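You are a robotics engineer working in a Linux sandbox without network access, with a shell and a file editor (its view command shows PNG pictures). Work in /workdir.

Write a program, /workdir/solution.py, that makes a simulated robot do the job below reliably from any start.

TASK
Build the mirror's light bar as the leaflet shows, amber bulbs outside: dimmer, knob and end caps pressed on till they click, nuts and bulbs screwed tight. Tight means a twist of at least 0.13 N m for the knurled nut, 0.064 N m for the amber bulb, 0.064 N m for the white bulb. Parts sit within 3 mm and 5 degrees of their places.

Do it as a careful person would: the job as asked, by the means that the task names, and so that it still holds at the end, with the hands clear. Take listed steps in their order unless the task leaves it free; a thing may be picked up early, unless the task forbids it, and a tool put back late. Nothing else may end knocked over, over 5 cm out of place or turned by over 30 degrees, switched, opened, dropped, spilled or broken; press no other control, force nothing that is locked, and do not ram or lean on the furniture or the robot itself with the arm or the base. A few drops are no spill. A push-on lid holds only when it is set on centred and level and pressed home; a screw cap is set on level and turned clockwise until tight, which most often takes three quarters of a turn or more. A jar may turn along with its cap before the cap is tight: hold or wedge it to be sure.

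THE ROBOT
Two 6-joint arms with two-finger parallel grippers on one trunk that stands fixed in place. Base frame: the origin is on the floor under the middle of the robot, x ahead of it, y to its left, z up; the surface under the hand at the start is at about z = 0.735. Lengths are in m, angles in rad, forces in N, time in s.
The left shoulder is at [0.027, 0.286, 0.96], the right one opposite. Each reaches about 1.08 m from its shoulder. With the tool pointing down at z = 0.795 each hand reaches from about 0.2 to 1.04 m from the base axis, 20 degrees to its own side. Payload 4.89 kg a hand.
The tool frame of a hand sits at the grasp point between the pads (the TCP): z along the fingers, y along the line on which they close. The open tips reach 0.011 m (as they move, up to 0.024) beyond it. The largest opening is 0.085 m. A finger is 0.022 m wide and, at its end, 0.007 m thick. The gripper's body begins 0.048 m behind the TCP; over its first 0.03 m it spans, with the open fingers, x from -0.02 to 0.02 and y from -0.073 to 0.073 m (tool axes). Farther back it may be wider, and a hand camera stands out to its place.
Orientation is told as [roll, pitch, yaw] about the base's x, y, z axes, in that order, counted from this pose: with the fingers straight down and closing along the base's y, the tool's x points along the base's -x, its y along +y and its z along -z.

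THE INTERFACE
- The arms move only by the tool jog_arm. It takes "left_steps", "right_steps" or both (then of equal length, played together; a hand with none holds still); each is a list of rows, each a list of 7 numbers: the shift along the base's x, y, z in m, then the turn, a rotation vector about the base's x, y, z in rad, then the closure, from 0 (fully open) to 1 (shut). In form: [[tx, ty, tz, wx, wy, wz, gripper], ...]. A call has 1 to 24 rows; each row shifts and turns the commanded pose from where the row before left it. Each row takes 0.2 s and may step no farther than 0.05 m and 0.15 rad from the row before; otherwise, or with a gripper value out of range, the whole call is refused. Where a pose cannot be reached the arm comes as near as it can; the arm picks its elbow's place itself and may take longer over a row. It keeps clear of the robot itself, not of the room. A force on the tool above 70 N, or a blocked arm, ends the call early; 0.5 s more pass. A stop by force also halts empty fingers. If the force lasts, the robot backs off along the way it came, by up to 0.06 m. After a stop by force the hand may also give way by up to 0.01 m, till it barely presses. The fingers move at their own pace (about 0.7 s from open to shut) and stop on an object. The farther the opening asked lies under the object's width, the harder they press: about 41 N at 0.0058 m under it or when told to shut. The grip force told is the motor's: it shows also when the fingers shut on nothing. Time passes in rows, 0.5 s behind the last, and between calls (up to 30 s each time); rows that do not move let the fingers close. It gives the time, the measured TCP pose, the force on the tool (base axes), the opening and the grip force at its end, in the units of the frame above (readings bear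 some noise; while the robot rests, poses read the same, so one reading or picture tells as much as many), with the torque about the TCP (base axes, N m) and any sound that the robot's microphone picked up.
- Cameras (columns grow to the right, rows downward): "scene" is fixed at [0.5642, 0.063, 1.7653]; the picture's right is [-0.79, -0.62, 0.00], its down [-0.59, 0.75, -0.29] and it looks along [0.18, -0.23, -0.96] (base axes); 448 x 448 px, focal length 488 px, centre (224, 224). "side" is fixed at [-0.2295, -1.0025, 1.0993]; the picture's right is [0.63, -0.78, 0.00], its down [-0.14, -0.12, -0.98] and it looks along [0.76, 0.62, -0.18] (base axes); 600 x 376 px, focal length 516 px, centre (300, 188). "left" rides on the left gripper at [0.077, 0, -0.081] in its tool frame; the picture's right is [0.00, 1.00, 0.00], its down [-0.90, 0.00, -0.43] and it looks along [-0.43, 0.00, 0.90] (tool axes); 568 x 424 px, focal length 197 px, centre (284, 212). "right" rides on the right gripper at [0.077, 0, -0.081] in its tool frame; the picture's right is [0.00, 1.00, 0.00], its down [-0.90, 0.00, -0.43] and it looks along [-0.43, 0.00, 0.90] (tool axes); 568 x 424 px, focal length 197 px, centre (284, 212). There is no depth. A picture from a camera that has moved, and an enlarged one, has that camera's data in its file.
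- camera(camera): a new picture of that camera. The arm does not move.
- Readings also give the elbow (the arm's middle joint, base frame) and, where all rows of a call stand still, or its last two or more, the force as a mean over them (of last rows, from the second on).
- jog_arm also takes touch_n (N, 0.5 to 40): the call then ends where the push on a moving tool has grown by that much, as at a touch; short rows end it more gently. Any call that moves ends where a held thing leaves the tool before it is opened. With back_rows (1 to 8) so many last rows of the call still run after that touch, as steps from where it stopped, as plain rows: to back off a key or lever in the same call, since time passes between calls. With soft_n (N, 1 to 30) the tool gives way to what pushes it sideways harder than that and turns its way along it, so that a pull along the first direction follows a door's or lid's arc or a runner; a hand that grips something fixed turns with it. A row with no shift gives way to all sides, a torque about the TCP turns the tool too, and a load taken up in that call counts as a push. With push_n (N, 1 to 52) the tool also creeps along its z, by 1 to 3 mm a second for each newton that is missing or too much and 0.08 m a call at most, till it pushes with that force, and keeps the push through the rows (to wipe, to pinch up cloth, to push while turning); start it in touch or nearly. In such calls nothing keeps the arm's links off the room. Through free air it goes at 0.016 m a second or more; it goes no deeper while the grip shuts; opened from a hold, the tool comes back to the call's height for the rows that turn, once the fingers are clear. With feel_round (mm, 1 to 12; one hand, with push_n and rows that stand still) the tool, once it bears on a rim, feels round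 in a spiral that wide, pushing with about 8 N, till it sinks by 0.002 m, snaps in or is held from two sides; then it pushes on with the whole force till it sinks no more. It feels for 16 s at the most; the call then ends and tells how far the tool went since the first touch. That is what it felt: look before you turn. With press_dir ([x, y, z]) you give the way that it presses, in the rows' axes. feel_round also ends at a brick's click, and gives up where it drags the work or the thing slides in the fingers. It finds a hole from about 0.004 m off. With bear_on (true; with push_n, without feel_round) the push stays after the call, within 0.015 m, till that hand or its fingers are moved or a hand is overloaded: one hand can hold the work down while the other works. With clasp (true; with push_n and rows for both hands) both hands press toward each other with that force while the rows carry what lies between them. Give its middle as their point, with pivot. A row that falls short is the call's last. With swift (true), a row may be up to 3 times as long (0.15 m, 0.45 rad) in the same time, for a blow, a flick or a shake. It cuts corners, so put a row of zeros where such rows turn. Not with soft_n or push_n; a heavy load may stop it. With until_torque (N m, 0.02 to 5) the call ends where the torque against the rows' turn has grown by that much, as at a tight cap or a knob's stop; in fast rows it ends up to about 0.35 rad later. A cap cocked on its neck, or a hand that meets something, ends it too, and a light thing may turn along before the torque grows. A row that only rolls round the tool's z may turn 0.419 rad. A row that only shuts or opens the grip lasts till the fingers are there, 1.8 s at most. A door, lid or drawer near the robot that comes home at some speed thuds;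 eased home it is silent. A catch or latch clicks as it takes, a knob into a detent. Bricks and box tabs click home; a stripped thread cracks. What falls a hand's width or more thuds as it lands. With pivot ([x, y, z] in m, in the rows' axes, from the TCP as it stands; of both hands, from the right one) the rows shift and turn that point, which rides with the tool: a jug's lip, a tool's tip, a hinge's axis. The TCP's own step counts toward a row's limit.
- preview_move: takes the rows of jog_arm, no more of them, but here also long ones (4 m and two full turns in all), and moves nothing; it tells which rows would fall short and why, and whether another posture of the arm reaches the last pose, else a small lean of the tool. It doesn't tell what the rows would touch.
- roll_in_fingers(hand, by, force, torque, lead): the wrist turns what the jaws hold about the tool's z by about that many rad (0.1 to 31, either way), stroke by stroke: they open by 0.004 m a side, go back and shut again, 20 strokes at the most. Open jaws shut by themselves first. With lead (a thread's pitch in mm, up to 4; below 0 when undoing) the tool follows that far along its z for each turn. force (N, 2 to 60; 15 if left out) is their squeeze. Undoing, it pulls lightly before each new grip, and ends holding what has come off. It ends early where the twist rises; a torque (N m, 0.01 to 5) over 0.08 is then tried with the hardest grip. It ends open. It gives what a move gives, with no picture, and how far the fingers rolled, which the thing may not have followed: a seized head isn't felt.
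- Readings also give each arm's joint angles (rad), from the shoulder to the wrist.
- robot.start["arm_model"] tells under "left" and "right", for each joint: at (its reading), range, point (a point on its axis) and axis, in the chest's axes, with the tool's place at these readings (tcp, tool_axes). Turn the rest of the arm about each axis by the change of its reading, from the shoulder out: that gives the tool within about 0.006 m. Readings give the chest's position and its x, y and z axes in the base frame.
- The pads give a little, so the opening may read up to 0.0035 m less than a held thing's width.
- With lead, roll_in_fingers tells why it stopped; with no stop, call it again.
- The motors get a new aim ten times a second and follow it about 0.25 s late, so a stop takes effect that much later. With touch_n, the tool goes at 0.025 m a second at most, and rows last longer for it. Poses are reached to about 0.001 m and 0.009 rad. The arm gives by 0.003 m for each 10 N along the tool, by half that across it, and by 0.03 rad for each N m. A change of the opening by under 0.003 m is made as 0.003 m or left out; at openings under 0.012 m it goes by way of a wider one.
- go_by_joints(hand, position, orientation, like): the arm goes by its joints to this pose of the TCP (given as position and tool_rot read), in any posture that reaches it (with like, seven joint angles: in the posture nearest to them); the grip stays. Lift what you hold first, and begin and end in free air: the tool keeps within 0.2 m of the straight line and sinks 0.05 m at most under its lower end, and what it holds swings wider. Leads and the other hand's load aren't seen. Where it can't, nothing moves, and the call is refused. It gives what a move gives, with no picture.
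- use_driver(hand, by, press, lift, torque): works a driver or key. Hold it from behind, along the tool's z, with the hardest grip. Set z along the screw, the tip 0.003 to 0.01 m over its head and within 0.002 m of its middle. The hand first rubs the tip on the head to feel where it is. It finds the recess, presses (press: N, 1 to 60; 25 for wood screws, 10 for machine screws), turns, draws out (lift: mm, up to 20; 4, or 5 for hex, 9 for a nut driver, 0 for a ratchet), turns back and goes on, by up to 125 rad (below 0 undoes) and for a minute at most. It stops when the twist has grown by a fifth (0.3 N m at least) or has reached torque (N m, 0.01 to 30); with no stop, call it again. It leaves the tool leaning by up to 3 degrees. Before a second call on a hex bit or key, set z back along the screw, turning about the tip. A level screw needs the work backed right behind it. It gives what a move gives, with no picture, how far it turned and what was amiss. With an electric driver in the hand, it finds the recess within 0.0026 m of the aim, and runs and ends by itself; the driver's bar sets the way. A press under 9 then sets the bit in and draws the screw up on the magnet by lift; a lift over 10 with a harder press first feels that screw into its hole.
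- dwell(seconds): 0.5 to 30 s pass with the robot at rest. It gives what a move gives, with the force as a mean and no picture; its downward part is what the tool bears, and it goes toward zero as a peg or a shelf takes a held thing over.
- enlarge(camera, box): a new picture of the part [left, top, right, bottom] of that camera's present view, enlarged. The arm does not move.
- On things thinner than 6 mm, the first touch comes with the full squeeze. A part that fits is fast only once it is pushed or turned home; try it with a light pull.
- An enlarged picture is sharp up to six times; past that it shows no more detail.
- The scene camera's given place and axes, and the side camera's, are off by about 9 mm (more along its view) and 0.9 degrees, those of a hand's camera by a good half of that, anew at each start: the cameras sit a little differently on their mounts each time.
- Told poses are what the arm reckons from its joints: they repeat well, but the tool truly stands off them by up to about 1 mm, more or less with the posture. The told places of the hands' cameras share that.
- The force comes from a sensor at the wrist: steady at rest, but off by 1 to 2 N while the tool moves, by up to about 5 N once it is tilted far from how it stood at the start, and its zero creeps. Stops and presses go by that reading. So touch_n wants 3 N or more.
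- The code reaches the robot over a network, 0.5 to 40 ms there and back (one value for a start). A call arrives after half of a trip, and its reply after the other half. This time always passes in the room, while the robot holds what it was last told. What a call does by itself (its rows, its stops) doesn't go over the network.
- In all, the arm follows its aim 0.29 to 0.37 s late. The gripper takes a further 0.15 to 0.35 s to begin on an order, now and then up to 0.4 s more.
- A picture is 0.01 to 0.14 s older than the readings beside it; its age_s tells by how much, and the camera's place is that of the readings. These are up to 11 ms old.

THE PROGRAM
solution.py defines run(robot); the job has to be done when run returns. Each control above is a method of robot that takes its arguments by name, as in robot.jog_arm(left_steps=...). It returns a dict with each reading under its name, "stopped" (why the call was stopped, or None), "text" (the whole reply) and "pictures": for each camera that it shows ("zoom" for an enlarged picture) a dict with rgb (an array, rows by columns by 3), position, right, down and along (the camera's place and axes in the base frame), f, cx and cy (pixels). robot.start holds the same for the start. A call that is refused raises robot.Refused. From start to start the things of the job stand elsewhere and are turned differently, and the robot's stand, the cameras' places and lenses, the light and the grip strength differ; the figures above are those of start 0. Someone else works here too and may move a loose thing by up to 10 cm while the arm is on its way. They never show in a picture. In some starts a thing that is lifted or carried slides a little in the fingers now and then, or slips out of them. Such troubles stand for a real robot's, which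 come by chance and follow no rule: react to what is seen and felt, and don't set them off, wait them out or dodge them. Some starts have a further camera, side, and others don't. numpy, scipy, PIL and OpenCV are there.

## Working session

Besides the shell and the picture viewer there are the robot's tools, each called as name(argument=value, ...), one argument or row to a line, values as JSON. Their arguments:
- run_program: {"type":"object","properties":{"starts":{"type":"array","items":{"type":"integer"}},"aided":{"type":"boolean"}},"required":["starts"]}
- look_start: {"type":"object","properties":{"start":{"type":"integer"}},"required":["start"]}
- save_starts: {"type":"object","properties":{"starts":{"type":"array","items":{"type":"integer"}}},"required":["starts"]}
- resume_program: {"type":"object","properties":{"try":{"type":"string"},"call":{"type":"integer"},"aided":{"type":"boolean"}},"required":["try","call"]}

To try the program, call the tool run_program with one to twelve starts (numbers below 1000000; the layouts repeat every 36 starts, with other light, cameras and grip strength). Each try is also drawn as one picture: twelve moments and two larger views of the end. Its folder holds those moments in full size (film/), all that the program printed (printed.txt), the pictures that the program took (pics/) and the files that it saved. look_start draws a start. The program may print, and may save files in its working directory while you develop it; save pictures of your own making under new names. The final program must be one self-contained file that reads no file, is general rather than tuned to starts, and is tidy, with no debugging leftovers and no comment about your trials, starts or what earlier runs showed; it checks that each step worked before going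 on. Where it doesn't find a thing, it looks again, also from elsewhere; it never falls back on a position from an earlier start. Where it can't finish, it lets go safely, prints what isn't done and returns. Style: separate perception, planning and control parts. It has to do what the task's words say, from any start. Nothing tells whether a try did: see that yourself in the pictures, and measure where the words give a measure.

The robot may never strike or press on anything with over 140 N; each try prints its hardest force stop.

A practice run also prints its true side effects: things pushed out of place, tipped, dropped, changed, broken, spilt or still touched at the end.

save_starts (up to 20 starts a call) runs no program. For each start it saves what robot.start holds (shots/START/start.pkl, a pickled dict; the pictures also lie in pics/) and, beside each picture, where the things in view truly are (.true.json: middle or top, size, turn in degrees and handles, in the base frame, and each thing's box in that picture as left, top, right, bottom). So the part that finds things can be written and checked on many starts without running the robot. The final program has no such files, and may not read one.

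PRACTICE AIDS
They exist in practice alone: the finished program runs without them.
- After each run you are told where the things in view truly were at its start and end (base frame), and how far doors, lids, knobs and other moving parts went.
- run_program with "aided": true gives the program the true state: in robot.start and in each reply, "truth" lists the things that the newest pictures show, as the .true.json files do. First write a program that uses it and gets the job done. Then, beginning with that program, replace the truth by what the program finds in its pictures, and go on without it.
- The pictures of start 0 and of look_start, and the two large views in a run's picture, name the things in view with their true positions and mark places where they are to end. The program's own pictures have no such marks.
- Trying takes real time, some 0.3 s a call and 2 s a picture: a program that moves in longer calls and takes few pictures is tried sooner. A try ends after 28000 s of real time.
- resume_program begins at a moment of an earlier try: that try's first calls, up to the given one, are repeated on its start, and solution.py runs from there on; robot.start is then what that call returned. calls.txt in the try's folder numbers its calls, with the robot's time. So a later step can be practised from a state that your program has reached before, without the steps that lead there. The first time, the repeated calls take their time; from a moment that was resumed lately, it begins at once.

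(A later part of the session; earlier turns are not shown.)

```bash
cd /workdir && cat src/44_plan.py
```

```text
@dataclass
class Fitting:
    """How a kind of part goes on; heights are in mm above its seat."""
    entry: float  # where it first meets the rail's pins, studs or sockets
    caught: float  # below this they hold it in line
    most_tilt: float  # of the tool that brings it, in degrees
    clicks: bool = False
    thread: float = 0.0  # where its thread takes
    lead: float = 0.0
    torque: float = 0.0

    @property
    def force(self):
        """A push that leads it onto its seat, yet is too light to shift it in the fingers."""
        return 11 if self.clicks else 8


FITTINGS = {
    "dimmer": Fitting(8, 4, 1, clicks=True),
    "cover": Fitting(32, 9, 26),
    "nut": Fitting(11, 8, 1, thread=5, lead=0.8, torque=0.18),
    "knob": Fitting(11, 6, 1, clicks=True),
    "cap": Fitting(11, 6, 1, clicks=True),
    "rosette": Fitting(29, 12, 26),
    "sleeve": Fitting(19, 8, 38),
    "bulb": Fitting(20, 14, 76, thread=8.4, lead=2.8, torque=0.1),
}


@dataclass
class Seat:
    """A part's place in the rail's frame, in mm."""
    kind: str
    x: float
    height: float

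    @property
    def fitting(self):
        return FITTINGS[self.kind.split()[-1]]

    @property
    def pose(self):
        return pose((self.x * MM, 0, self.height * MM), turn(UP * np.pi / 2) if self.kind == "cap" else None)

    def carries(self, rail, thing):
        """Whether a part stands on this seat's pins, stud or socket already."""
        off = inverse(rail @ self.pose) @ thing.pose
        return (thing.kind == self.kind and off[2, 2] > 0.985 and np.hypot(*off[:2, 3]) < 0.003
                and off[2, 3] < self.fitting.caught * MM)

    def __str__(self):
        return f"the {self.kind} at {self.x:+.0f} mm"


# The leaflet's steps, in their order.
LEAFLET = [
    [Seat("dimmer", 0, BASE_TOP)],
    [Seat("cover", 0, BASE_TOP)],
    [Seat("nut", x, COVER_TOP) for x in STUDS],
    [Seat("knob", 0, COVER_TOP + 3)] + [Seat("cap", x, BASE_TOP) for x in CAP_PLACES],
    [Seat("rosette", x, COVER_TOP) for x in SOCKETS],
    [Seat("sleeve", x, COVER_TOP + 10) for x in SOCKETS],
    [Seat(f"{colour} bulb", x, 110) for colour, x in zip(("amber", "white", "white", "amber"), SOCKETS)],
]

BOXES = ("dimmer", "cap", "cover")
TILTS = np.array([0, -12, 12, -25, 25, -37, 37, -45, 45, -53, 53]) * DEG
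YAWS = np.arange(24) * 15 * DEG
TIP_ROOM = 0.0018
HOVER = 0.045


@dataclass
class Move:
    """How a hand takes a part (`grasp` is the tool's pose in the part's frame) and where it brings it.

    With a seat, the part is fitted there; otherwise it is set down at the goal, or pulled there over the bench.
    """
    thing: Thing
    hand: str
    grasp: np.ndarray
    width: float
    opening: float
    cost: float
    goal: np.ndarray = None
    seat: Seat = None
    pulled: bool = False
    askew: np.ndarray = field(default_factory=pose)  # how the closing fingers turn the part, in its own frame


def grip_axes(thing):
    """Axes of the tool whose pads would lie flat on a part, or touch it on a diameter."""
    axes = thing.pose[:3, :3]
    if "bulb" in thing.kind:
        every = [turn(UP * yaw) @ turn(EX * roll * DEG) @ tool_axes(0, tilt)
                 for yaw in YAWS for roll in (0, -18, 18, -28, 28) for tilt in TILTS]
        return [a for a in every if abs(a[:, 1] @ axes[:, 2]) < 0.42]
    if thing.kind in BOXES:
        sides = {"cover": (1,), "dimmer": (0, 1), "cap": (0, 1, 2)}[thing.kind]
        lines = [sign * axes[:, k] for k in sides for sign in (1, -1)]
    else:
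        level = unit(np.cross(axes[:, 2], EY if abs(axes[2, 2]) > 0.99 else UP))
        lines = [turn(axes[:, 2] * yaw) @ level for yaw in YAWS]
    downs = [(y, unit(y * y[2] - UP)) for y in lines if abs(y[2]) < 0.48]
    return [np.c_[np.cross(y, z), y, z] @ turn(EY * tilt) for y, z in downs for tilt in TILTS]


def grips(thing, up):
    """Triples (tool pose, width, cost) of grips whose tips stay off the ground, now and when `up` points up."""
    main, points, centre = apply(thing.pose, thing.shape.solids[0].points), thing.points, thing.middle
    deepest = 0.6 * thing.shape.middle[2]
    low = thing.kind == "rosette" or (thing.kind in BOXES and not thing.upright and thing.pose[2, :3] @ up > 0.5)
    shifts = range(-100, 101, 20) if thing.kind == "cover" else (0, -4.5, 4.5) + (-8.5, 8.5) * bool(low)
    choices = [(shift * MM, deepest) for shift in shifts]
    if "bulb" in thing.kind:
        centre, deepest, choices = thing.pose[:3, 3], 0.014, [(0, 0.014), (0, 0.005)]
    floors = [(normal, (points @ normal).min() + TIP_ROOM) for normal in (UP, thing.pose[:3, :3] @ up)]
    least = 0.002 if floors[1][0][2] > 0.5 else -0.003 if thing.kind in BOXES else 0.001
    for axes, (shift, depth) in itertools.product(grip_axes(thing), choices):
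        x, y, z = axes.T
        width = 2 * GLOBE * MM if "bulb" in thing.kind else round(np.ptp(main @ y), 3)
        start = centre + shift * (unit(x * (1, 1, 0)) if thing.kind == "cover" else x)
        for normal, level in floors:
            corner = start @ normal - 0.011 * abs(normal @ x) - (width / 2 + 0.0105) * abs(normal @ y)
            depth = min(depth, (corner - level) / max(-normal @ z, 0.05))
        if depth > least:
            off_centre = (shift / 0.06) ** 2 if thing.kind == "cover" else abs(shift) / 0.02
            cost = (0.6 * (angle_between(z, -UP) / (45 * DEG)) ** 2 + 2 * abs(y[2]) + off_centre
                    + ramp(depth, min(deepest, 0.008), 0.0) + ramp(depth, 0.002, -0.003))
            if "bulb" in thing.kind and not thing.upright:
                cost += 1.5 * ramp(x @ thing.pose[:3, 2], -0.25, 0.0)  # the globe would hide the base from the camera
            yield pose(start + (depth - finger_reach(width)) * z, axes), width, cost


def way_out(tools):
    """The direction in which open fingers leave a part: as nearly upward as they can without brushing it."""
    closing = tools[..., :3, 1]
    return unit(UP - closing * closing[..., 2:])


def strain(arm, tools, rise):
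    """A cost for working at some tool poses and above them; infinite where that is out of reach."""
    joints, above = arm.solve(tools), arm.solve(shifted(tools, rise))
    cost = ramp(np.minimum(joints[..., 2], above[..., 2]), 0.75, 0.25) + 0.5 * ramp(np.abs(joints[..., 5]), 1.4, 3.0)
    return np.where(np.isfinite(cost), cost, np.inf)


def crowding(arm, space, tools, opening):
    """A cost for having the open gripper at some tool poses; infinite where it would touch something."""
    body = gripper_skin(round(opening, 3))
    room = np.minimum(space.clearance(arm, tools, body, 5),
                      space.clearance(arm, shifted(tools, 0.02 * way_out(tools)), body, 5))
    return np.where(room > 0.0008, 3 * ramp(room, 0.008, 0.0) ** 2, np.inf)


def picks(arms, space, thing, up):
    """The ways to take a part that are in reach and clear, the best first."""
    options, moves = list(grips(thing, up)), []
    for (hand, arm), width in itertools.product(arms.items(), {width for _, width, _ in options}):
        tools, costs = (np.array([option[k] for option in options if option[1] == width]) for k in (0, 2))
        costs = costs + strain(arm, tools, HOVER * way_out(tools))
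        tools, costs = tools[np.isfinite(costs)], costs[np.isfinite(costs)]
        if len(tools):
            openings = width + np.array([0.014, 0.007])
            extra = np.array([crowding(arm, space, tools, opening) for opening in openings]) + [[0], [0.5]]
            moves += [Move(thing, hand, inverse(thing.pose) @ tool, width, openings[k], cost)
                      for tool, k, cost in zip(tools, extra.argmin(0), costs + extra.min(0)) if np.isfinite(cost)]
    return sorted(moves, key=lambda move: move.cost)


def deliveries(arms, space, moves, goals, most_tilt, rise):
    """For each goal that one of the moves can take its part to, the best such move."""
    best = {}
    for hand, width in {(move.hand, move.width) for move in moves}:
        own = [move for move in moves if (move.hand, move.width) == (hand, width)]
        tools = np.array(goals)[:, None] @ np.array([move.grasp for move in own])
        tilts = np.arccos(np.clip(-tools[..., 2, 2], -1, 1))
        costs = [move.cost for move in own] + strain(arms[hand], tools, rise * UP) + 0.6 * (tilts / (45 * DEG)) ** 2
        costs[(tilts > most_tilt) | (np.abs(tools[..., 2, 1]) > 0.6)] = np.inf
        ranked = np.argsort(costs, axis=1)[:, :max(1200 // len(goals), 6)]
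        pairs = [(g, m) for g, row in enumerate(ranked) for m in row if np.isfinite(costs[g, m])]
        if pairs:
            extras = crowding(arms[hand], space, shifted([tools[pair] for pair in pairs], 0.005 * UP), width + 0.007)
            for (g, m), extra in zip(pairs, extras):
                if costs[g, m] + extra < (best[g].cost if g in best else np.inf):
                    best[g] = replace(own[m], cost=costs[g, m] + extra, goal=goals[g])
    return sorted(best.values(), key=lambda move: move.cost)


def laid(thing, up):
    """A part's pose on the bench, with its middle over the origin, when the direction `up` of its own frame is up."""
    axes = Rotation.align_vectors([UP], [up])[0].as_matrix()
    return pose(np.r_[-(axes @ thing.shape.middle)[:2], -(thing.shape.points @ axes.T)[:, 2].min()], axes)


def next_ups(thing):
    """Directions of a part's own frame that may be up when it is set down again, the more useful first."""
    now = thing.pose[2, :3]
    if "bulb" in thing.kind:
        spins = YAWS[::6] if thing.upright else [heading(now)]
        return [turn(UP * spin) @ (np.cos(BULB_LEAN), 0, np.sin(BULB_LEAN)) for spin in spins]
    if now[2] < -0.7:
        return [EY, -EY]
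    side = unit(now * (np.eye(3)[np.abs(now[:2]).argmax()] if thing.kind in BOXES else (1, 1, 0)))
    return [UP] if thing.upright else [UP, side]


def outward(rail, seat):
    """The direction from the rail's middle toward a seat."""
    return np.sign(seat.x) * rail[:3, 0]


class Planner:
    """Finds the next move that brings one part nearer to its seat. After setbacks it varies its choice of grip."""

    def __init__(self, arms, scene, thing, setbacks=0):
        self.arms, self.scene, self.thing, self.setbacks = arms, scene, thing, setbacks
        self.space = Space(scene.heights([thing]))

    def picks(self, thing, up):
        chance, spread = np.random.default_rng(self.setbacks), np.clip(self.setbacks - 1, 0, 3)
        moves = picks(self.arms, self.space, thing, up)
        return sorted((replace(move, cost=move.cost + spread * chance.random()) for move in moves), key=lambda m: m.cost)

    def to_seat(self, thing, seat):
        """The best move straight to the seat, or None."""
        if not (thing.upright or "bulb" in thing.kind):
            return None
        goals = [self.scene.rail @ seat.pose @ pose(axes=turn(UP * yaw))
                 for yaw in ((0, np.pi) if thing.kind in BOXES else YAWS)]
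        if thing.kind == "cover":
            goals = [min(goals, key=lambda goal: angle_between(goal[:3, 0], thing.pose[:3, 0]))]
        moves = self.picks(thing, UP)
        groups = [(moves, goals)]
        if thing.kind == "cap":  # the fingers are wider than a cap, and must not stand out toward the cover
            groups = [([move for move in moves if (goal @ move.grasp - goal)[:3, 3] @ outward(self.scene.rail, seat) > 0.003],
                       [goal]) for goal in goals]
        found = [replace(move, seat=seat) for group in groups for move in deliveries(
            self.arms, self.space, *group, seat.fitting.most_tilt * DEG, seat.fitting.entry * MM + 0.03)]
        return min(found, key=lambda move: move.cost, default=None)

    def at_seat(self, seat):
        """The best way to hold a part at its seat, or None if there is no room for that."""
        return self.to_seat(Thing(seat.kind, self.scene.rail @ seat.pose), seat)

    def spots(self, near, kept_free=False):
        """Places on the bench, outside cells to be kept free, with room for the part and for the fingers around it."""
        radius = np.linalg.norm(self.thing.shape.points - self.thing.shape.middle, axis=1).max()
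        firm = distance_to(~self.scene.firm | kept_free) * BENCH.cell
        room = np.minimum(self.space.layers[0], firm + 0.008) - radius
        merit = np.minimum(room, 0.045) - 0.1 * np.linalg.norm(BENCH.xy - near, axis=-1)
        return [BENCH.xy[cell] for cell in BENCH.peaks(np.where(room > 0.014, merit, -1).astype(np.float32), -0.5, 0.03, 8)]

    def to_bench(self, moves, up, spots):
        """Those of some moves that can set the part down at one of the spots, the best first."""
        rest, ranked = laid(self.thing, up), []
        for rank, spot in enumerate(spots):
            found = deliveries(self.arms, self.space, moves, [flat(spot, yaw) @ rest for yaw in YAWS], 56 * DEG, HOVER)
            round_one = up @ UP > 0.9 and self.thing.kind not in BOXES
            ranked += [replace(move, cost=move.cost + 0.15 * rank) for move in found[:1 if round_one else 24]]
            if len(ranked) >= 40:
                break
        return sorted(ranked, key=lambda move: move.cost)

    def aside(self, kept_free):
        """A move that takes the part off some cells, or None."""
        up = next_ups(self.thing)[-1]
        moves = self.picks(self.thing, up)[:150]
        return next(iter(self.to_bench(moves, up, self.spots((0.66, self.thing.middle[1]), kept_free))), None)

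    def toward(self, seat, thing=None, stops=2):
        """The first of the moves that lead to the seat by way of so many stops at most, with their whole cost; or None."""
        thing = thing or self.thing
        best = self.to_seat(thing, seat)
        if not stops or thing.kind == "cover" or (best and (best.cost < 4 or seat.carries(self.scene.rail, thing))):
            return best
        spots = self.spots((0.66, apply(self.scene.rail, seat.pose[:3, 3])[1] / 3))
        for further, up in itertools.product(range(stops), next_ups(thing)):
            tried = []
            for move in self.to_bench(self.picks(thing, up)[:150], up, spots):
                if len(tried) >= (5 if further else 10) or (best and best.cost < move.cost + 3):
                    break
                if all(gap(move.goal, other) > 0.02 or np.linalg.norm(turn_vector(move.goal @ inverse(other))) > 0.7
                       for other in tried):
                    tried.append(move.goal)
                    rest = self.toward(seat, Thing(thing.kind, move.goal), further)
                    if rest and (not best or move.cost + rest.cost + 1.5 < best.cost):
                        best = replace(move, cost=move.cost + rest.cost + 1.5)
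            if best and best.cost < 9:
                break
        return best


def pull(arms, scene, cover):
    """A move that draws the cover nearer with a finger in each of two of its holes; or None."""
    space = Space(scene.heights([cover]))
    inward = cover.pose[:3, 1] * -np.sign(cover.pose[0, 1])
    shifts = np.arange(0, 0.12, 0.01)[:, None] * inward
    needed = next((k for k, shift in enumerate(shifts) if any(
        move.cost < 3.5 for move in picks(arms, space, Thing("cover", shifted(cover.pose, shift)), UP)[:1])), len(shifts))
    moves = []
    for (hand, arm), along, tilt, side in itertools.product(arms.items(), (*STUDS, 0), np.array([25, 35, 45]) * DEG, (1, -1)):
        axes, depth = tool_axes(heading(side * inward), side * tilt), 0.021 * np.sin(tilt) * np.cos(tilt)
        corner = apply(cover.pose, (along * MM, 0, COVER_HEIGHT * MM - depth)) + inward * depth / np.tan(2 * tilt)
        tool = pose(corner + 0.011 * side * axes[:, 0] - finger_reach(FULL_OPENING) * axes[:, 2], axes)
        tools = np.array([shifted(tool, shift) for shift in shifts[:needed + 3]])
        costs = strain(arm, tools, 0.025 * UP)
        if np.isfinite(costs[0]):
            last = np.cumprod(np.isfinite(costs + crowding(arm, space, tools, FULL_OPENING))).sum() - 1
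            moves += [Move(cover, hand, inverse(cover.pose) @ tool, 0, FULL_OPENING, costs[0] + tilt - last,
                           shifted(cover.pose, shifts[last]), pulled=True)] if last > 2 else []
    return min(moves, key=lambda move: move.cost, default=None)


def fetch(arms, scene, thing):
    """A move that brings a part nearer by a grip that is askew, so that the closing fingers turn it; or None."""
    planner, space, up, moves = Planner(arms, scene, thing), Space(scene.heights()), next_ups(thing)[-1], []
    for skew in np.array([15, -15, 30, -30, 45, -45]) * DEG:
        turned = Thing(thing.kind, pose(thing.middle, turn(UP * skew)) @ pose(-thing.middle) @ thing.pose)
        for move in [move for move in planner.picks(turned, up) if move.width < 0.05][:25]:
            extra = crowding(arms[move.hand], space, (turned.pose @ move.grasp)[None], FULL_OPENING)[0] + 2 * abs(skew)
            moves += [replace(move, opening=FULL_OPENING, cost=move.cost + extra)] * bool(np.isfinite(extra))
    for move in planner.to_bench(moves, up, planner.spots((0.66, thing.middle[1]))):
        askew = inverse(thing.pose) @ move.thing.pose
        return replace(move, thing=thing, grasp=askew @ move.grasp, askew=askew)
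    return None


def bring_nearer(arms, scene, thing):
    return (pull if thing.kind == "cover" else fetch)(arms, scene, thing)


def headroom(arms, move):
    """A map of the level up to which things may stand without being in the way of a move."""
    start, shift = move.thing.pose, (move.goal - move.thing.pose)[:3, 3]
    places = [shifted(start, share * shift) for share in np.linspace(0, 1, 12)] if move.pulled else [move.goal] * bool(move.seat)
    tools = np.array([start] + places) @ move.grasp
    points = np.vstack([*apply(tools, gripper_skin(round(move.opening, 3))), *arms[move.hand].wrist_skin(tools),
                        *(apply(place, move.thing.shape.skin) for place in places)])
    levels = np.full(BENCH.shape, np.inf, np.float32)
    np.minimum.at(levels, BENCH.index(points), points[:, 2] - 0.006)
    return cv2.erode(levels, cv2.getStructuringElement(cv2.MORPH_ELLIPSE, (11, 11)))


def make_room(arms, scene, thing, seat):
    """Plan for a part as if its small neighbours were gone. Gives a move that takes one out of its way, or None."""
    cleared = copy.copy(scene)
    cleared.loose = [other for other in scene.loose if other is thing or other.kind in ("rack", "cover")]
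    planner = Planner(arms, cleared, thing)
    moves = list(filter(None, [planner.toward(seat) or bring_nearer(arms, cleared, thing), planner.at_seat(seat)]))
    if not moves:
        return None
    levels = np.min([headroom(arms, move) for move in moves], 0)
    skins = {other: apply(other.pose, other.shape.skin) for other in scene.loose if other not in cleared.loose}
    in_the_way = [other for other, skin in skins.items() if np.any(skin[:, 2] > levels[BENCH.index(skin)])]
    return next(filter(None, (Planner(arms, scene, other).aside(levels < TABLE + 0.06) for other in in_the_way)), None)


def pairings(scene, seats):
    """Pairs of a part and a seat, the best first: parts that lie on the rail, then the rest from right to left."""
    pairs = []
    for kind in sorted({seat.kind for seat in seats}):
        things = sorted((thing for thing in scene.loose if thing.kind == kind), key=lambda thing: thing.middle[1])
        places = sorted((seat for seat in seats if seat.kind == kind), key=lambda seat: (scene.rail @ seat.pose)[1, 3])
        for (i, thing), (k, seat) in itertools.product(enumerate(things), enumerate(places)):
            on_rail = thing.propped and abs(apply(inverse(scene.rail), thing.middle)[1]) < 0.045
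            pairs.append(((not seat.carries(scene.rail, thing), not on_rail, abs(i - k),
                           gap(thing.pose, scene.rail @ seat.pose)), thing, seat))
    return [pair[1:] for pair in sorted(pairs, key=lambda pair: pair[0])]


def next_move(arms, scene, seats, setbacks):
    """The next move toward filling some seats, or None. Where seats or parts are hemmed in, it makes room first."""
    pairs = pairings(scene, seats)
    for scene.wary in (True, False):
        stuck = []
        for thing, seat in pairs:
            planner = Planner(arms, scene, thing, setbacks)
            if planner.at_seat(seat):
                if move := planner.toward(seat):
                    return move
                stuck.append(thing)
        for thing, seat in pairs:
            if move := make_room(arms, scene, thing, seat) or thing in stuck and bring_nearer(arms, scene, thing):
                return move
    return None


def screwing_grip(arms, space, thing):
    """The best grip from straight above on a part that stands on its thread."""
    moves = [move for move in picks(arms, space, thing, UP) if move.grasp[2, 2] < -0.999 and np.hypot(*move.grasp[:2, 3]) < MM]
    if not moves:
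        raise Setback(f"no hand can turn the {thing.kind}")
    return moves[0]
```

```bash
cd /workdir && cat src/60_hand.py src/70_lookout.py
```

```text
# ======================================================================================================================
# CONTROL
# ======================================================================================================================

WIDE_BOX = [95, 36, 473, 318]
SQUEEZE = 0.008  # how far under a part's width the fingers are asked to go
GIVE = 0.0003  # how far the arm yields for each newton
TOUCH = 4.0


class Link:
    """The robot, with its newest readings and what is known of its cameras' mounts."""

    def __init__(self, robot):
        self.robot, self.reply = robot, robot.start
        self.mounts = {name: CAMERA_ON_TOOL for name in HANDS}
        self.clicked = False

    def move(self, control, **arguments):
        """Work a control. Gives the reason for an early stop, or None."""
        try:
            self.reply = getattr(self.robot, control)(**arguments)
        except self.robot.Refused as refusal:
            raise Setback(f"the robot refused {control}: {refusal}") from None
        for sound in re.findall("snap|click|pop", str(self.reply.get("heard"))):
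            self.clicked = sound != "pop"
        return self.reply["stopped"]


class Hand:
    """One arm with its gripper and its camera. `move` is the move under way while it holds a part at the pose `held`."""

    def __init__(self, link, name):
        self.link, self.name = link, name
        self.arm = Arm(link.robot.start, name)
        self.side = 1 if name == "left" else -1
        self.asked = FULL_OPENING
        self.move = self.held = None

    def reading(self, what):
        return np.array(self.link.reply[f"{self.name}_{what}"], float)

    @property
    def tool(self):
        return pose(self.reading("position"), Rotation.from_euler("xyz", self.reading("tool_rot")).as_matrix() @ DOWN)

    @property
    def opening(self):
        return float(self.reading("opening"))

    @property
    def body(self):
        """Points on the gripper and on its load, in the tool's frame."""
        load = apply(self.held, self.move.thing.shape.skin) if self.move else np.zeros((0, 3))
        return np.vstack([gripper_skin(round(self.opening, 3)), load])

    @property
    def screens(self):
        """The solids that may stand between the camera and what it is to see, in the tool's frame."""
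        load = self.move.thing.shape.at(self.held) if self.move else []
        return [Solid(points) for points in gripper_pieces(self.opening)[:7]] + load

    def check_hold(self):
        if self.move and not -0.0045 < self.opening - self.move.width < 0.004:
            kind, self.move = self.move.thing.kind, None
            raise Setback(f"the {kind} is not between the fingers")

    def jog(self, tools, **options):
        """Pass through tool poses, a row for each. Gives the reason for an early stop, or None."""
        path, closure = [self.tool, *tools], float(np.clip(1 - self.asked / FULL_OPENING, 0, 1))
        rows = [[*map(float, b[:3, 3] - a[:3, 3]), *map(float, turn_vector(b @ inverse(a))), closure]
                for a, b in zip(path, path[1:])]
        for first in range(0, len(rows), 24):
            stop = self.link.move("jog_arm", **{f"{self.name}_steps": rows[first:first + 24]}, **options)
            self.check_hold()
            if stop:
                return stop
        return None

    def stay(self, rows, **options):
        return self.jog([self.tool] * rows, **options)

    def line(self, goal, step=0.015, **options):
        start = self.tool
        shift, twist = goal[:3, 3] - start[:3, 3], turn_vector(goal @ inverse(start))
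        count = int(max(np.linalg.norm(shift) / step, np.linalg.norm(twist) / 0.1)) + 1
        return self.jog([pose(start[:3, 3] + share * shift, turn(share * twist) @ start[:3, :3])
                         for share in np.r_[np.linspace(0, 1, count + 1)[1:], 1]], **options)

    def rise(self, height):
        """Go up, as far as the arm reaches, without brushing what is between the fingers."""
        way = UP if self.move else way_out(self.tool)
        goals = [shifted(self.tool, share * height * way) for share in (1, 0.8, 0.6, 0.4)]
        self.line(next((goal for goal in goals if self.arm.reaches(goal)), goals[-1]))

    def travel(self, goal, space):
        route = plan_route(self.arm, space, np.delete(self.reading("joint angles"), 2), goal, self.body)
        if stop := self.jog(route + [goal]):
            raise Setback(f"the {self.name} arm was stopped on its way: {stop}")

    def park(self, space):
        place = pose((0.42, self.side * 0.57, 1.08), DOWN)
        if gap(self.tool, place) > 0.03:
            self.travel(place, space)

    def feel_to(self, goal):
        """Go straight to a pose, but stop at a touch. Gives whether there was one."""
        return bool(self.line(goal, 0.005, touch_n=TOUCH))

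    def push(self, force, **options):
        """Push down till a force is reached, then ease off."""
        for _ in range(3):
            self.stay(8, push_n=force, press_dir=[0, 0, -1], **options)
            if options or self.reading("wrist_force")[2] > force - 3:
                break
        for _ in range(3):
            if (left := self.reading("wrist_force")[2]) > TOUCH:
                self.line(shifted(self.tool, left * GIVE * UP))

    def set_opening(self, opening):
        opening = min(opening, FULL_OPENING)
        if opening != self.asked:
            self.asked = opening
            self.stay(2)

    def grip(self, move):
        held = inverse(self.tool) @ move.thing.pose @ move.askew
        self.set_opening(move.width - SQUEEZE)
        self.move, self.held = move, held
        self.check_hold()

    def release(self, opening):
        self.move = None
        self.set_opening(opening)

    def screw(self, fitting):
        """Turn what the fingers hold till it is tight. They end open."""
        self.move = None
        for _ in range(5):
            stop = self.link.move("roll_in_fingers", hand=self.name, by=25, force=20, torque=fitting.torque, lead=fitting.lead)
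            self.asked = self.opening
            if "torque asked" in str(stop):
                return
        raise Setback("a thread does not come tight")

    def look(self, box=WIDE_BOX):
        picture = self.link.robot.enlarge(camera=self.name, box=box)["pictures"]["zoom"]
        return View(picture, self.name, self.tool, self.opening, self.link.mounts)


# Where the hands look over the bench from: x, y and the tool's tilt.
STATIONS = {"right": [(0.65, -0.28, 0), (0.65, -0.56, 0), (0.70, -0.80, 0), (0.84, -0.52, -0.15), (0.82, -0.24, -0.15)],
            "left": [(0.65, 0.0, 0), (0.65, 0.28, 0), (0.72, 0.48, 0), (0.84, 0.26, -0.15), (0.80, 0.0, -0.15)]}


class Lookout:
    """Moves the hands' cameras about and keeps the scene up to date."""

    def __init__(self, hands, scene):
        self.hands, self.scene = hands, scene
        self.surveys = 0
        self.calibrated = False

    def space(self, without=()):
        return Space(self.scene.heights(without))

    def look_from(self, hand, tool, space):
        for other in self.hands.values():
            if other is not hand:
                other.park(space)
        hand.travel(tool, space)
        return hand.look()

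    def wide_views(self, space):
        """Pictures of the whole bench; each survey takes them from other places."""
        shift = np.array([(0, 0, 0), (-0.05, 0.07, -0.02), (0.04, -0.07, 0.02)][self.surveys % 3])
        for name, hand in self.hands.items():
            for x, y, tilt in STATIONS[name]:
                station = pose(shift + (x, y, 1.04), tool_axes(0, tilt))
                yield self.look_from(hand, raised(hand.arm, station, station[2, 3]), space)

    def rail_views(self, rail, space):
        """Closer pictures of the rail, with the cameras turned in several ways."""
        for hand in reversed(self.hands.values()):
            for along, axes in ((0.07, tool_axes(1.5)), (0.1, tool_axes(0)), (0.07, tool_axes(-1.5)),
                                (0.05, turn(-hand.side * 0.4 * EX) @ tool_axes(0, -0.2))):
                tool = viewpoint(hand.arm, space, apply(rail, (hand.side * along, 0, 0.04)), [axes], 0.25)
                if tool is not None:
                    yield self.look_from(hand, tool, space)

    def calibrate(self, views, rail):
        """Find how the cameras sit on the hands, from the rail, the cover and the rack. Gives the rail's pose."""
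        long_parts = [Thing("rail", rail)]
        for name in self.hands:
            own = [view for view in views if view.hand == name]
            long_parts[0].pose = aim_camera(own, long_parts[0].pose)
            calibrate(own, long_parts, (4, 3, 2, 1.5))
        long_parts += filter(None, (find_long_part(views, kind, long_parts[0].solids()) for kind in ("cover", "rack")))
        if calibrate(views, long_parts, (3, 2, 1.5, 1.2)) < 0.6:
            views[0].mounts.update(dict.fromkeys(HANDS, CAMERA_ON_TOOL))
            raise Setback("the cameras' pictures do not agree")
        self.calibrated = True
        return long_parts[0].pose

    def survey(self, wanted, seats):
        """Look over the whole bench for the rail, the wanted parts (a list of kinds) and all that is in the way.

        The parts for some seats are also sought on these seats and, if they are still missing, in any pose anywhere.
        """
        scene, space = self.scene, self.space()
        for hand in self.hands.values():
            hand.set_opening(FULL_OPENING)
        views = list(self.wide_views(space))
        self.surveys += 1
        rail = scene.rail if self.calibrated and self.follow_rail(views) else find_rail(views, scene.rail_shape)
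        if rail is None:
            raise Setback("the rail is not to be seen")
        views += self.rail_views(rail, space)
        scene.rail = rail if self.calibrated else self.calibrate(views, rail)
        self.follow_rail(views)
        scene.loose = []
        for seat in seats:
            seen = find_on_axis(views, seat.kind, rail @ seat.pose, seat.fitting.entry * MM, scene.solids())
            if seen.merit > 0.55 and (purity(views, seen, scene.solids()) or 0) > 0.3:
                scene.loose.append(seen)
        for kind in ["cover"] * ("cover" in scene.lacking(wanted)) + ["rack"]:
            scene.loose += filter(None, [find_long_part(views, kind, scene.solids())])
        scene.loose += find_parts(views, [kind for kind in scene.lacking(wanted) if kind != "cover"], scene.things())
        for kind in scene.lacking([seat.kind for seat in seats if seat.kind != "cover"]):
            scene.loose += filter(None, [find_stray(views, kind, scene.things())])
        scene.clutter, scene.firm = map_bench(views, scene.solids())

    def follow_rail(self, views, screens=()):
        """Refit the rail near its last pose. Gives whether it was found there."""
        scene = self.scene
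        others = [solid for thing in scene.loose for solid in thing.solids()] + list(screens)
        place, fit = fit_on_bench(views, scene.rail_shape, flat(scene.rail[:2, 3], heading(scene.rail[:, 0])),
                                  (4, 2.5, 1.5, 1.2), (0.003, 0.003, 0.0005, 1e-5, 1e-5, 0.015), others)
        if fit.support > 0.6 and fit.count > 50:
            scene.rail = place
        return scene.rail is place

    def looks(self, hand, targets, tool, space):
        """Pictures of some points: first from near a tool pose, then from higher up and from other sides."""
        above = np.r_[targets.mean(0)[:2], max(tool[2, 3], targets[:, 2].max()) + 0.05]
        higher = [raised(hand.arm, pose(above, tool_axes(yaw)), above[2]) for yaw in hand.side * np.array([0, 1.5, -1.5])]
        for near in (tool, *higher):
            if (place := vantage(hand.arm, space, near, hand.body, hand.screens, targets)) is not None:
                yield self.look_from(hand, place, space)

    def confirm(self, hand, thing, tool):
        """Look at a loose part from near the place where it is to be gripped, and refit its pose."""
        others = self.scene.solids([thing])
        for view in itertools.islice(self.looks(hand, thing.samples, tool, self.space()), 2):
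            if thing.kind == "cover":
                place, fit = fit_on_bench([view], thing.shape, thing.pose, (5, 3, 2, 1.2), others=others)
                seen = Thing(thing.kind, place, fit.support * (fit.count > 40))
            else:
                seen = right_way_up([view], refit_part([view], thing, others), others)
            if seen.merit > 0.3:
                thing.pose, thing.evidence = seen.pose, seen.evidence
                return
        raise Setback(f"the {thing.kind} is not where it was")

    def sight_seat(self, hand, seat, tool):
        """From near a tool pose over a seat, refit the rail and the part in the hand."""
        targets = np.vstack([circle(12, SOCKET_TOP + 4, x, count=6) for x in SOCKETS if abs(x - seat.x) < 60])
        if seat.kind == "cap":
            targets = np.vstack([targets, lattice((seat.x,), (-28, -17, 17, 28), (BASE_TOP + 2, COVER_TOP))])
        for view in itertools.islice(self.looks(hand, apply(self.scene.rail, targets), tool, self.space()), 3):
            self.follow_held(hand, view)
            if self.follow_rail([view], hand.move.thing.shape.at(view.tool @ hand.held, PLAIN)):
                return
        raise Setback("the rail is not where it was")

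    def follow_held(self, hand, view):
        """Take note if the part in a hand has slid. A bulb is free to swivel, so it is always refitted."""
        thing = hand.move.thing
        held, fit = fit_held(view, thing.kind, hand.held)
        slide = np.linalg.norm(apply(held, thing.shape.points) - apply(hand.held, thing.shape.points), axis=1).max()
        if fit.support > 0.5 and ("bulb" in thing.kind or slide > 0.0025):
            hand.held = held

    def check_seat(self, hand, seat, on_rail):
        """Look whether a part sits at its seat, if need be from several sides, and enter it as built."""
        scene, views = self.scene, []
        part = Thing(seat.kind, scene.rail @ on_rail)
        for view in self.looks(hand, part.samples, hand.tool, Space(scene.heights(added=[part]))):
            views.append(view)
            self.follow_rail(views, part.solids(PLAIN))
            seen = find_on_axis(views, seat.kind, scene.rail @ on_rail, seat.fitting.entry * MM, scene.solids())
            off = (seen.pose - scene.rail @ on_rail)[:3, 3] * (1, 1, 0.45 if "bulb" in seat.kind else 1)
            if seen.merit > 0.55 and np.linalg.norm(off) < 0.003:  # from above, a globe's height shows only roughly
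                scene.built.append(Thing(seat.kind, on_rail))
                return
        raise Setback(f"{seat} is not seen in its place")
```

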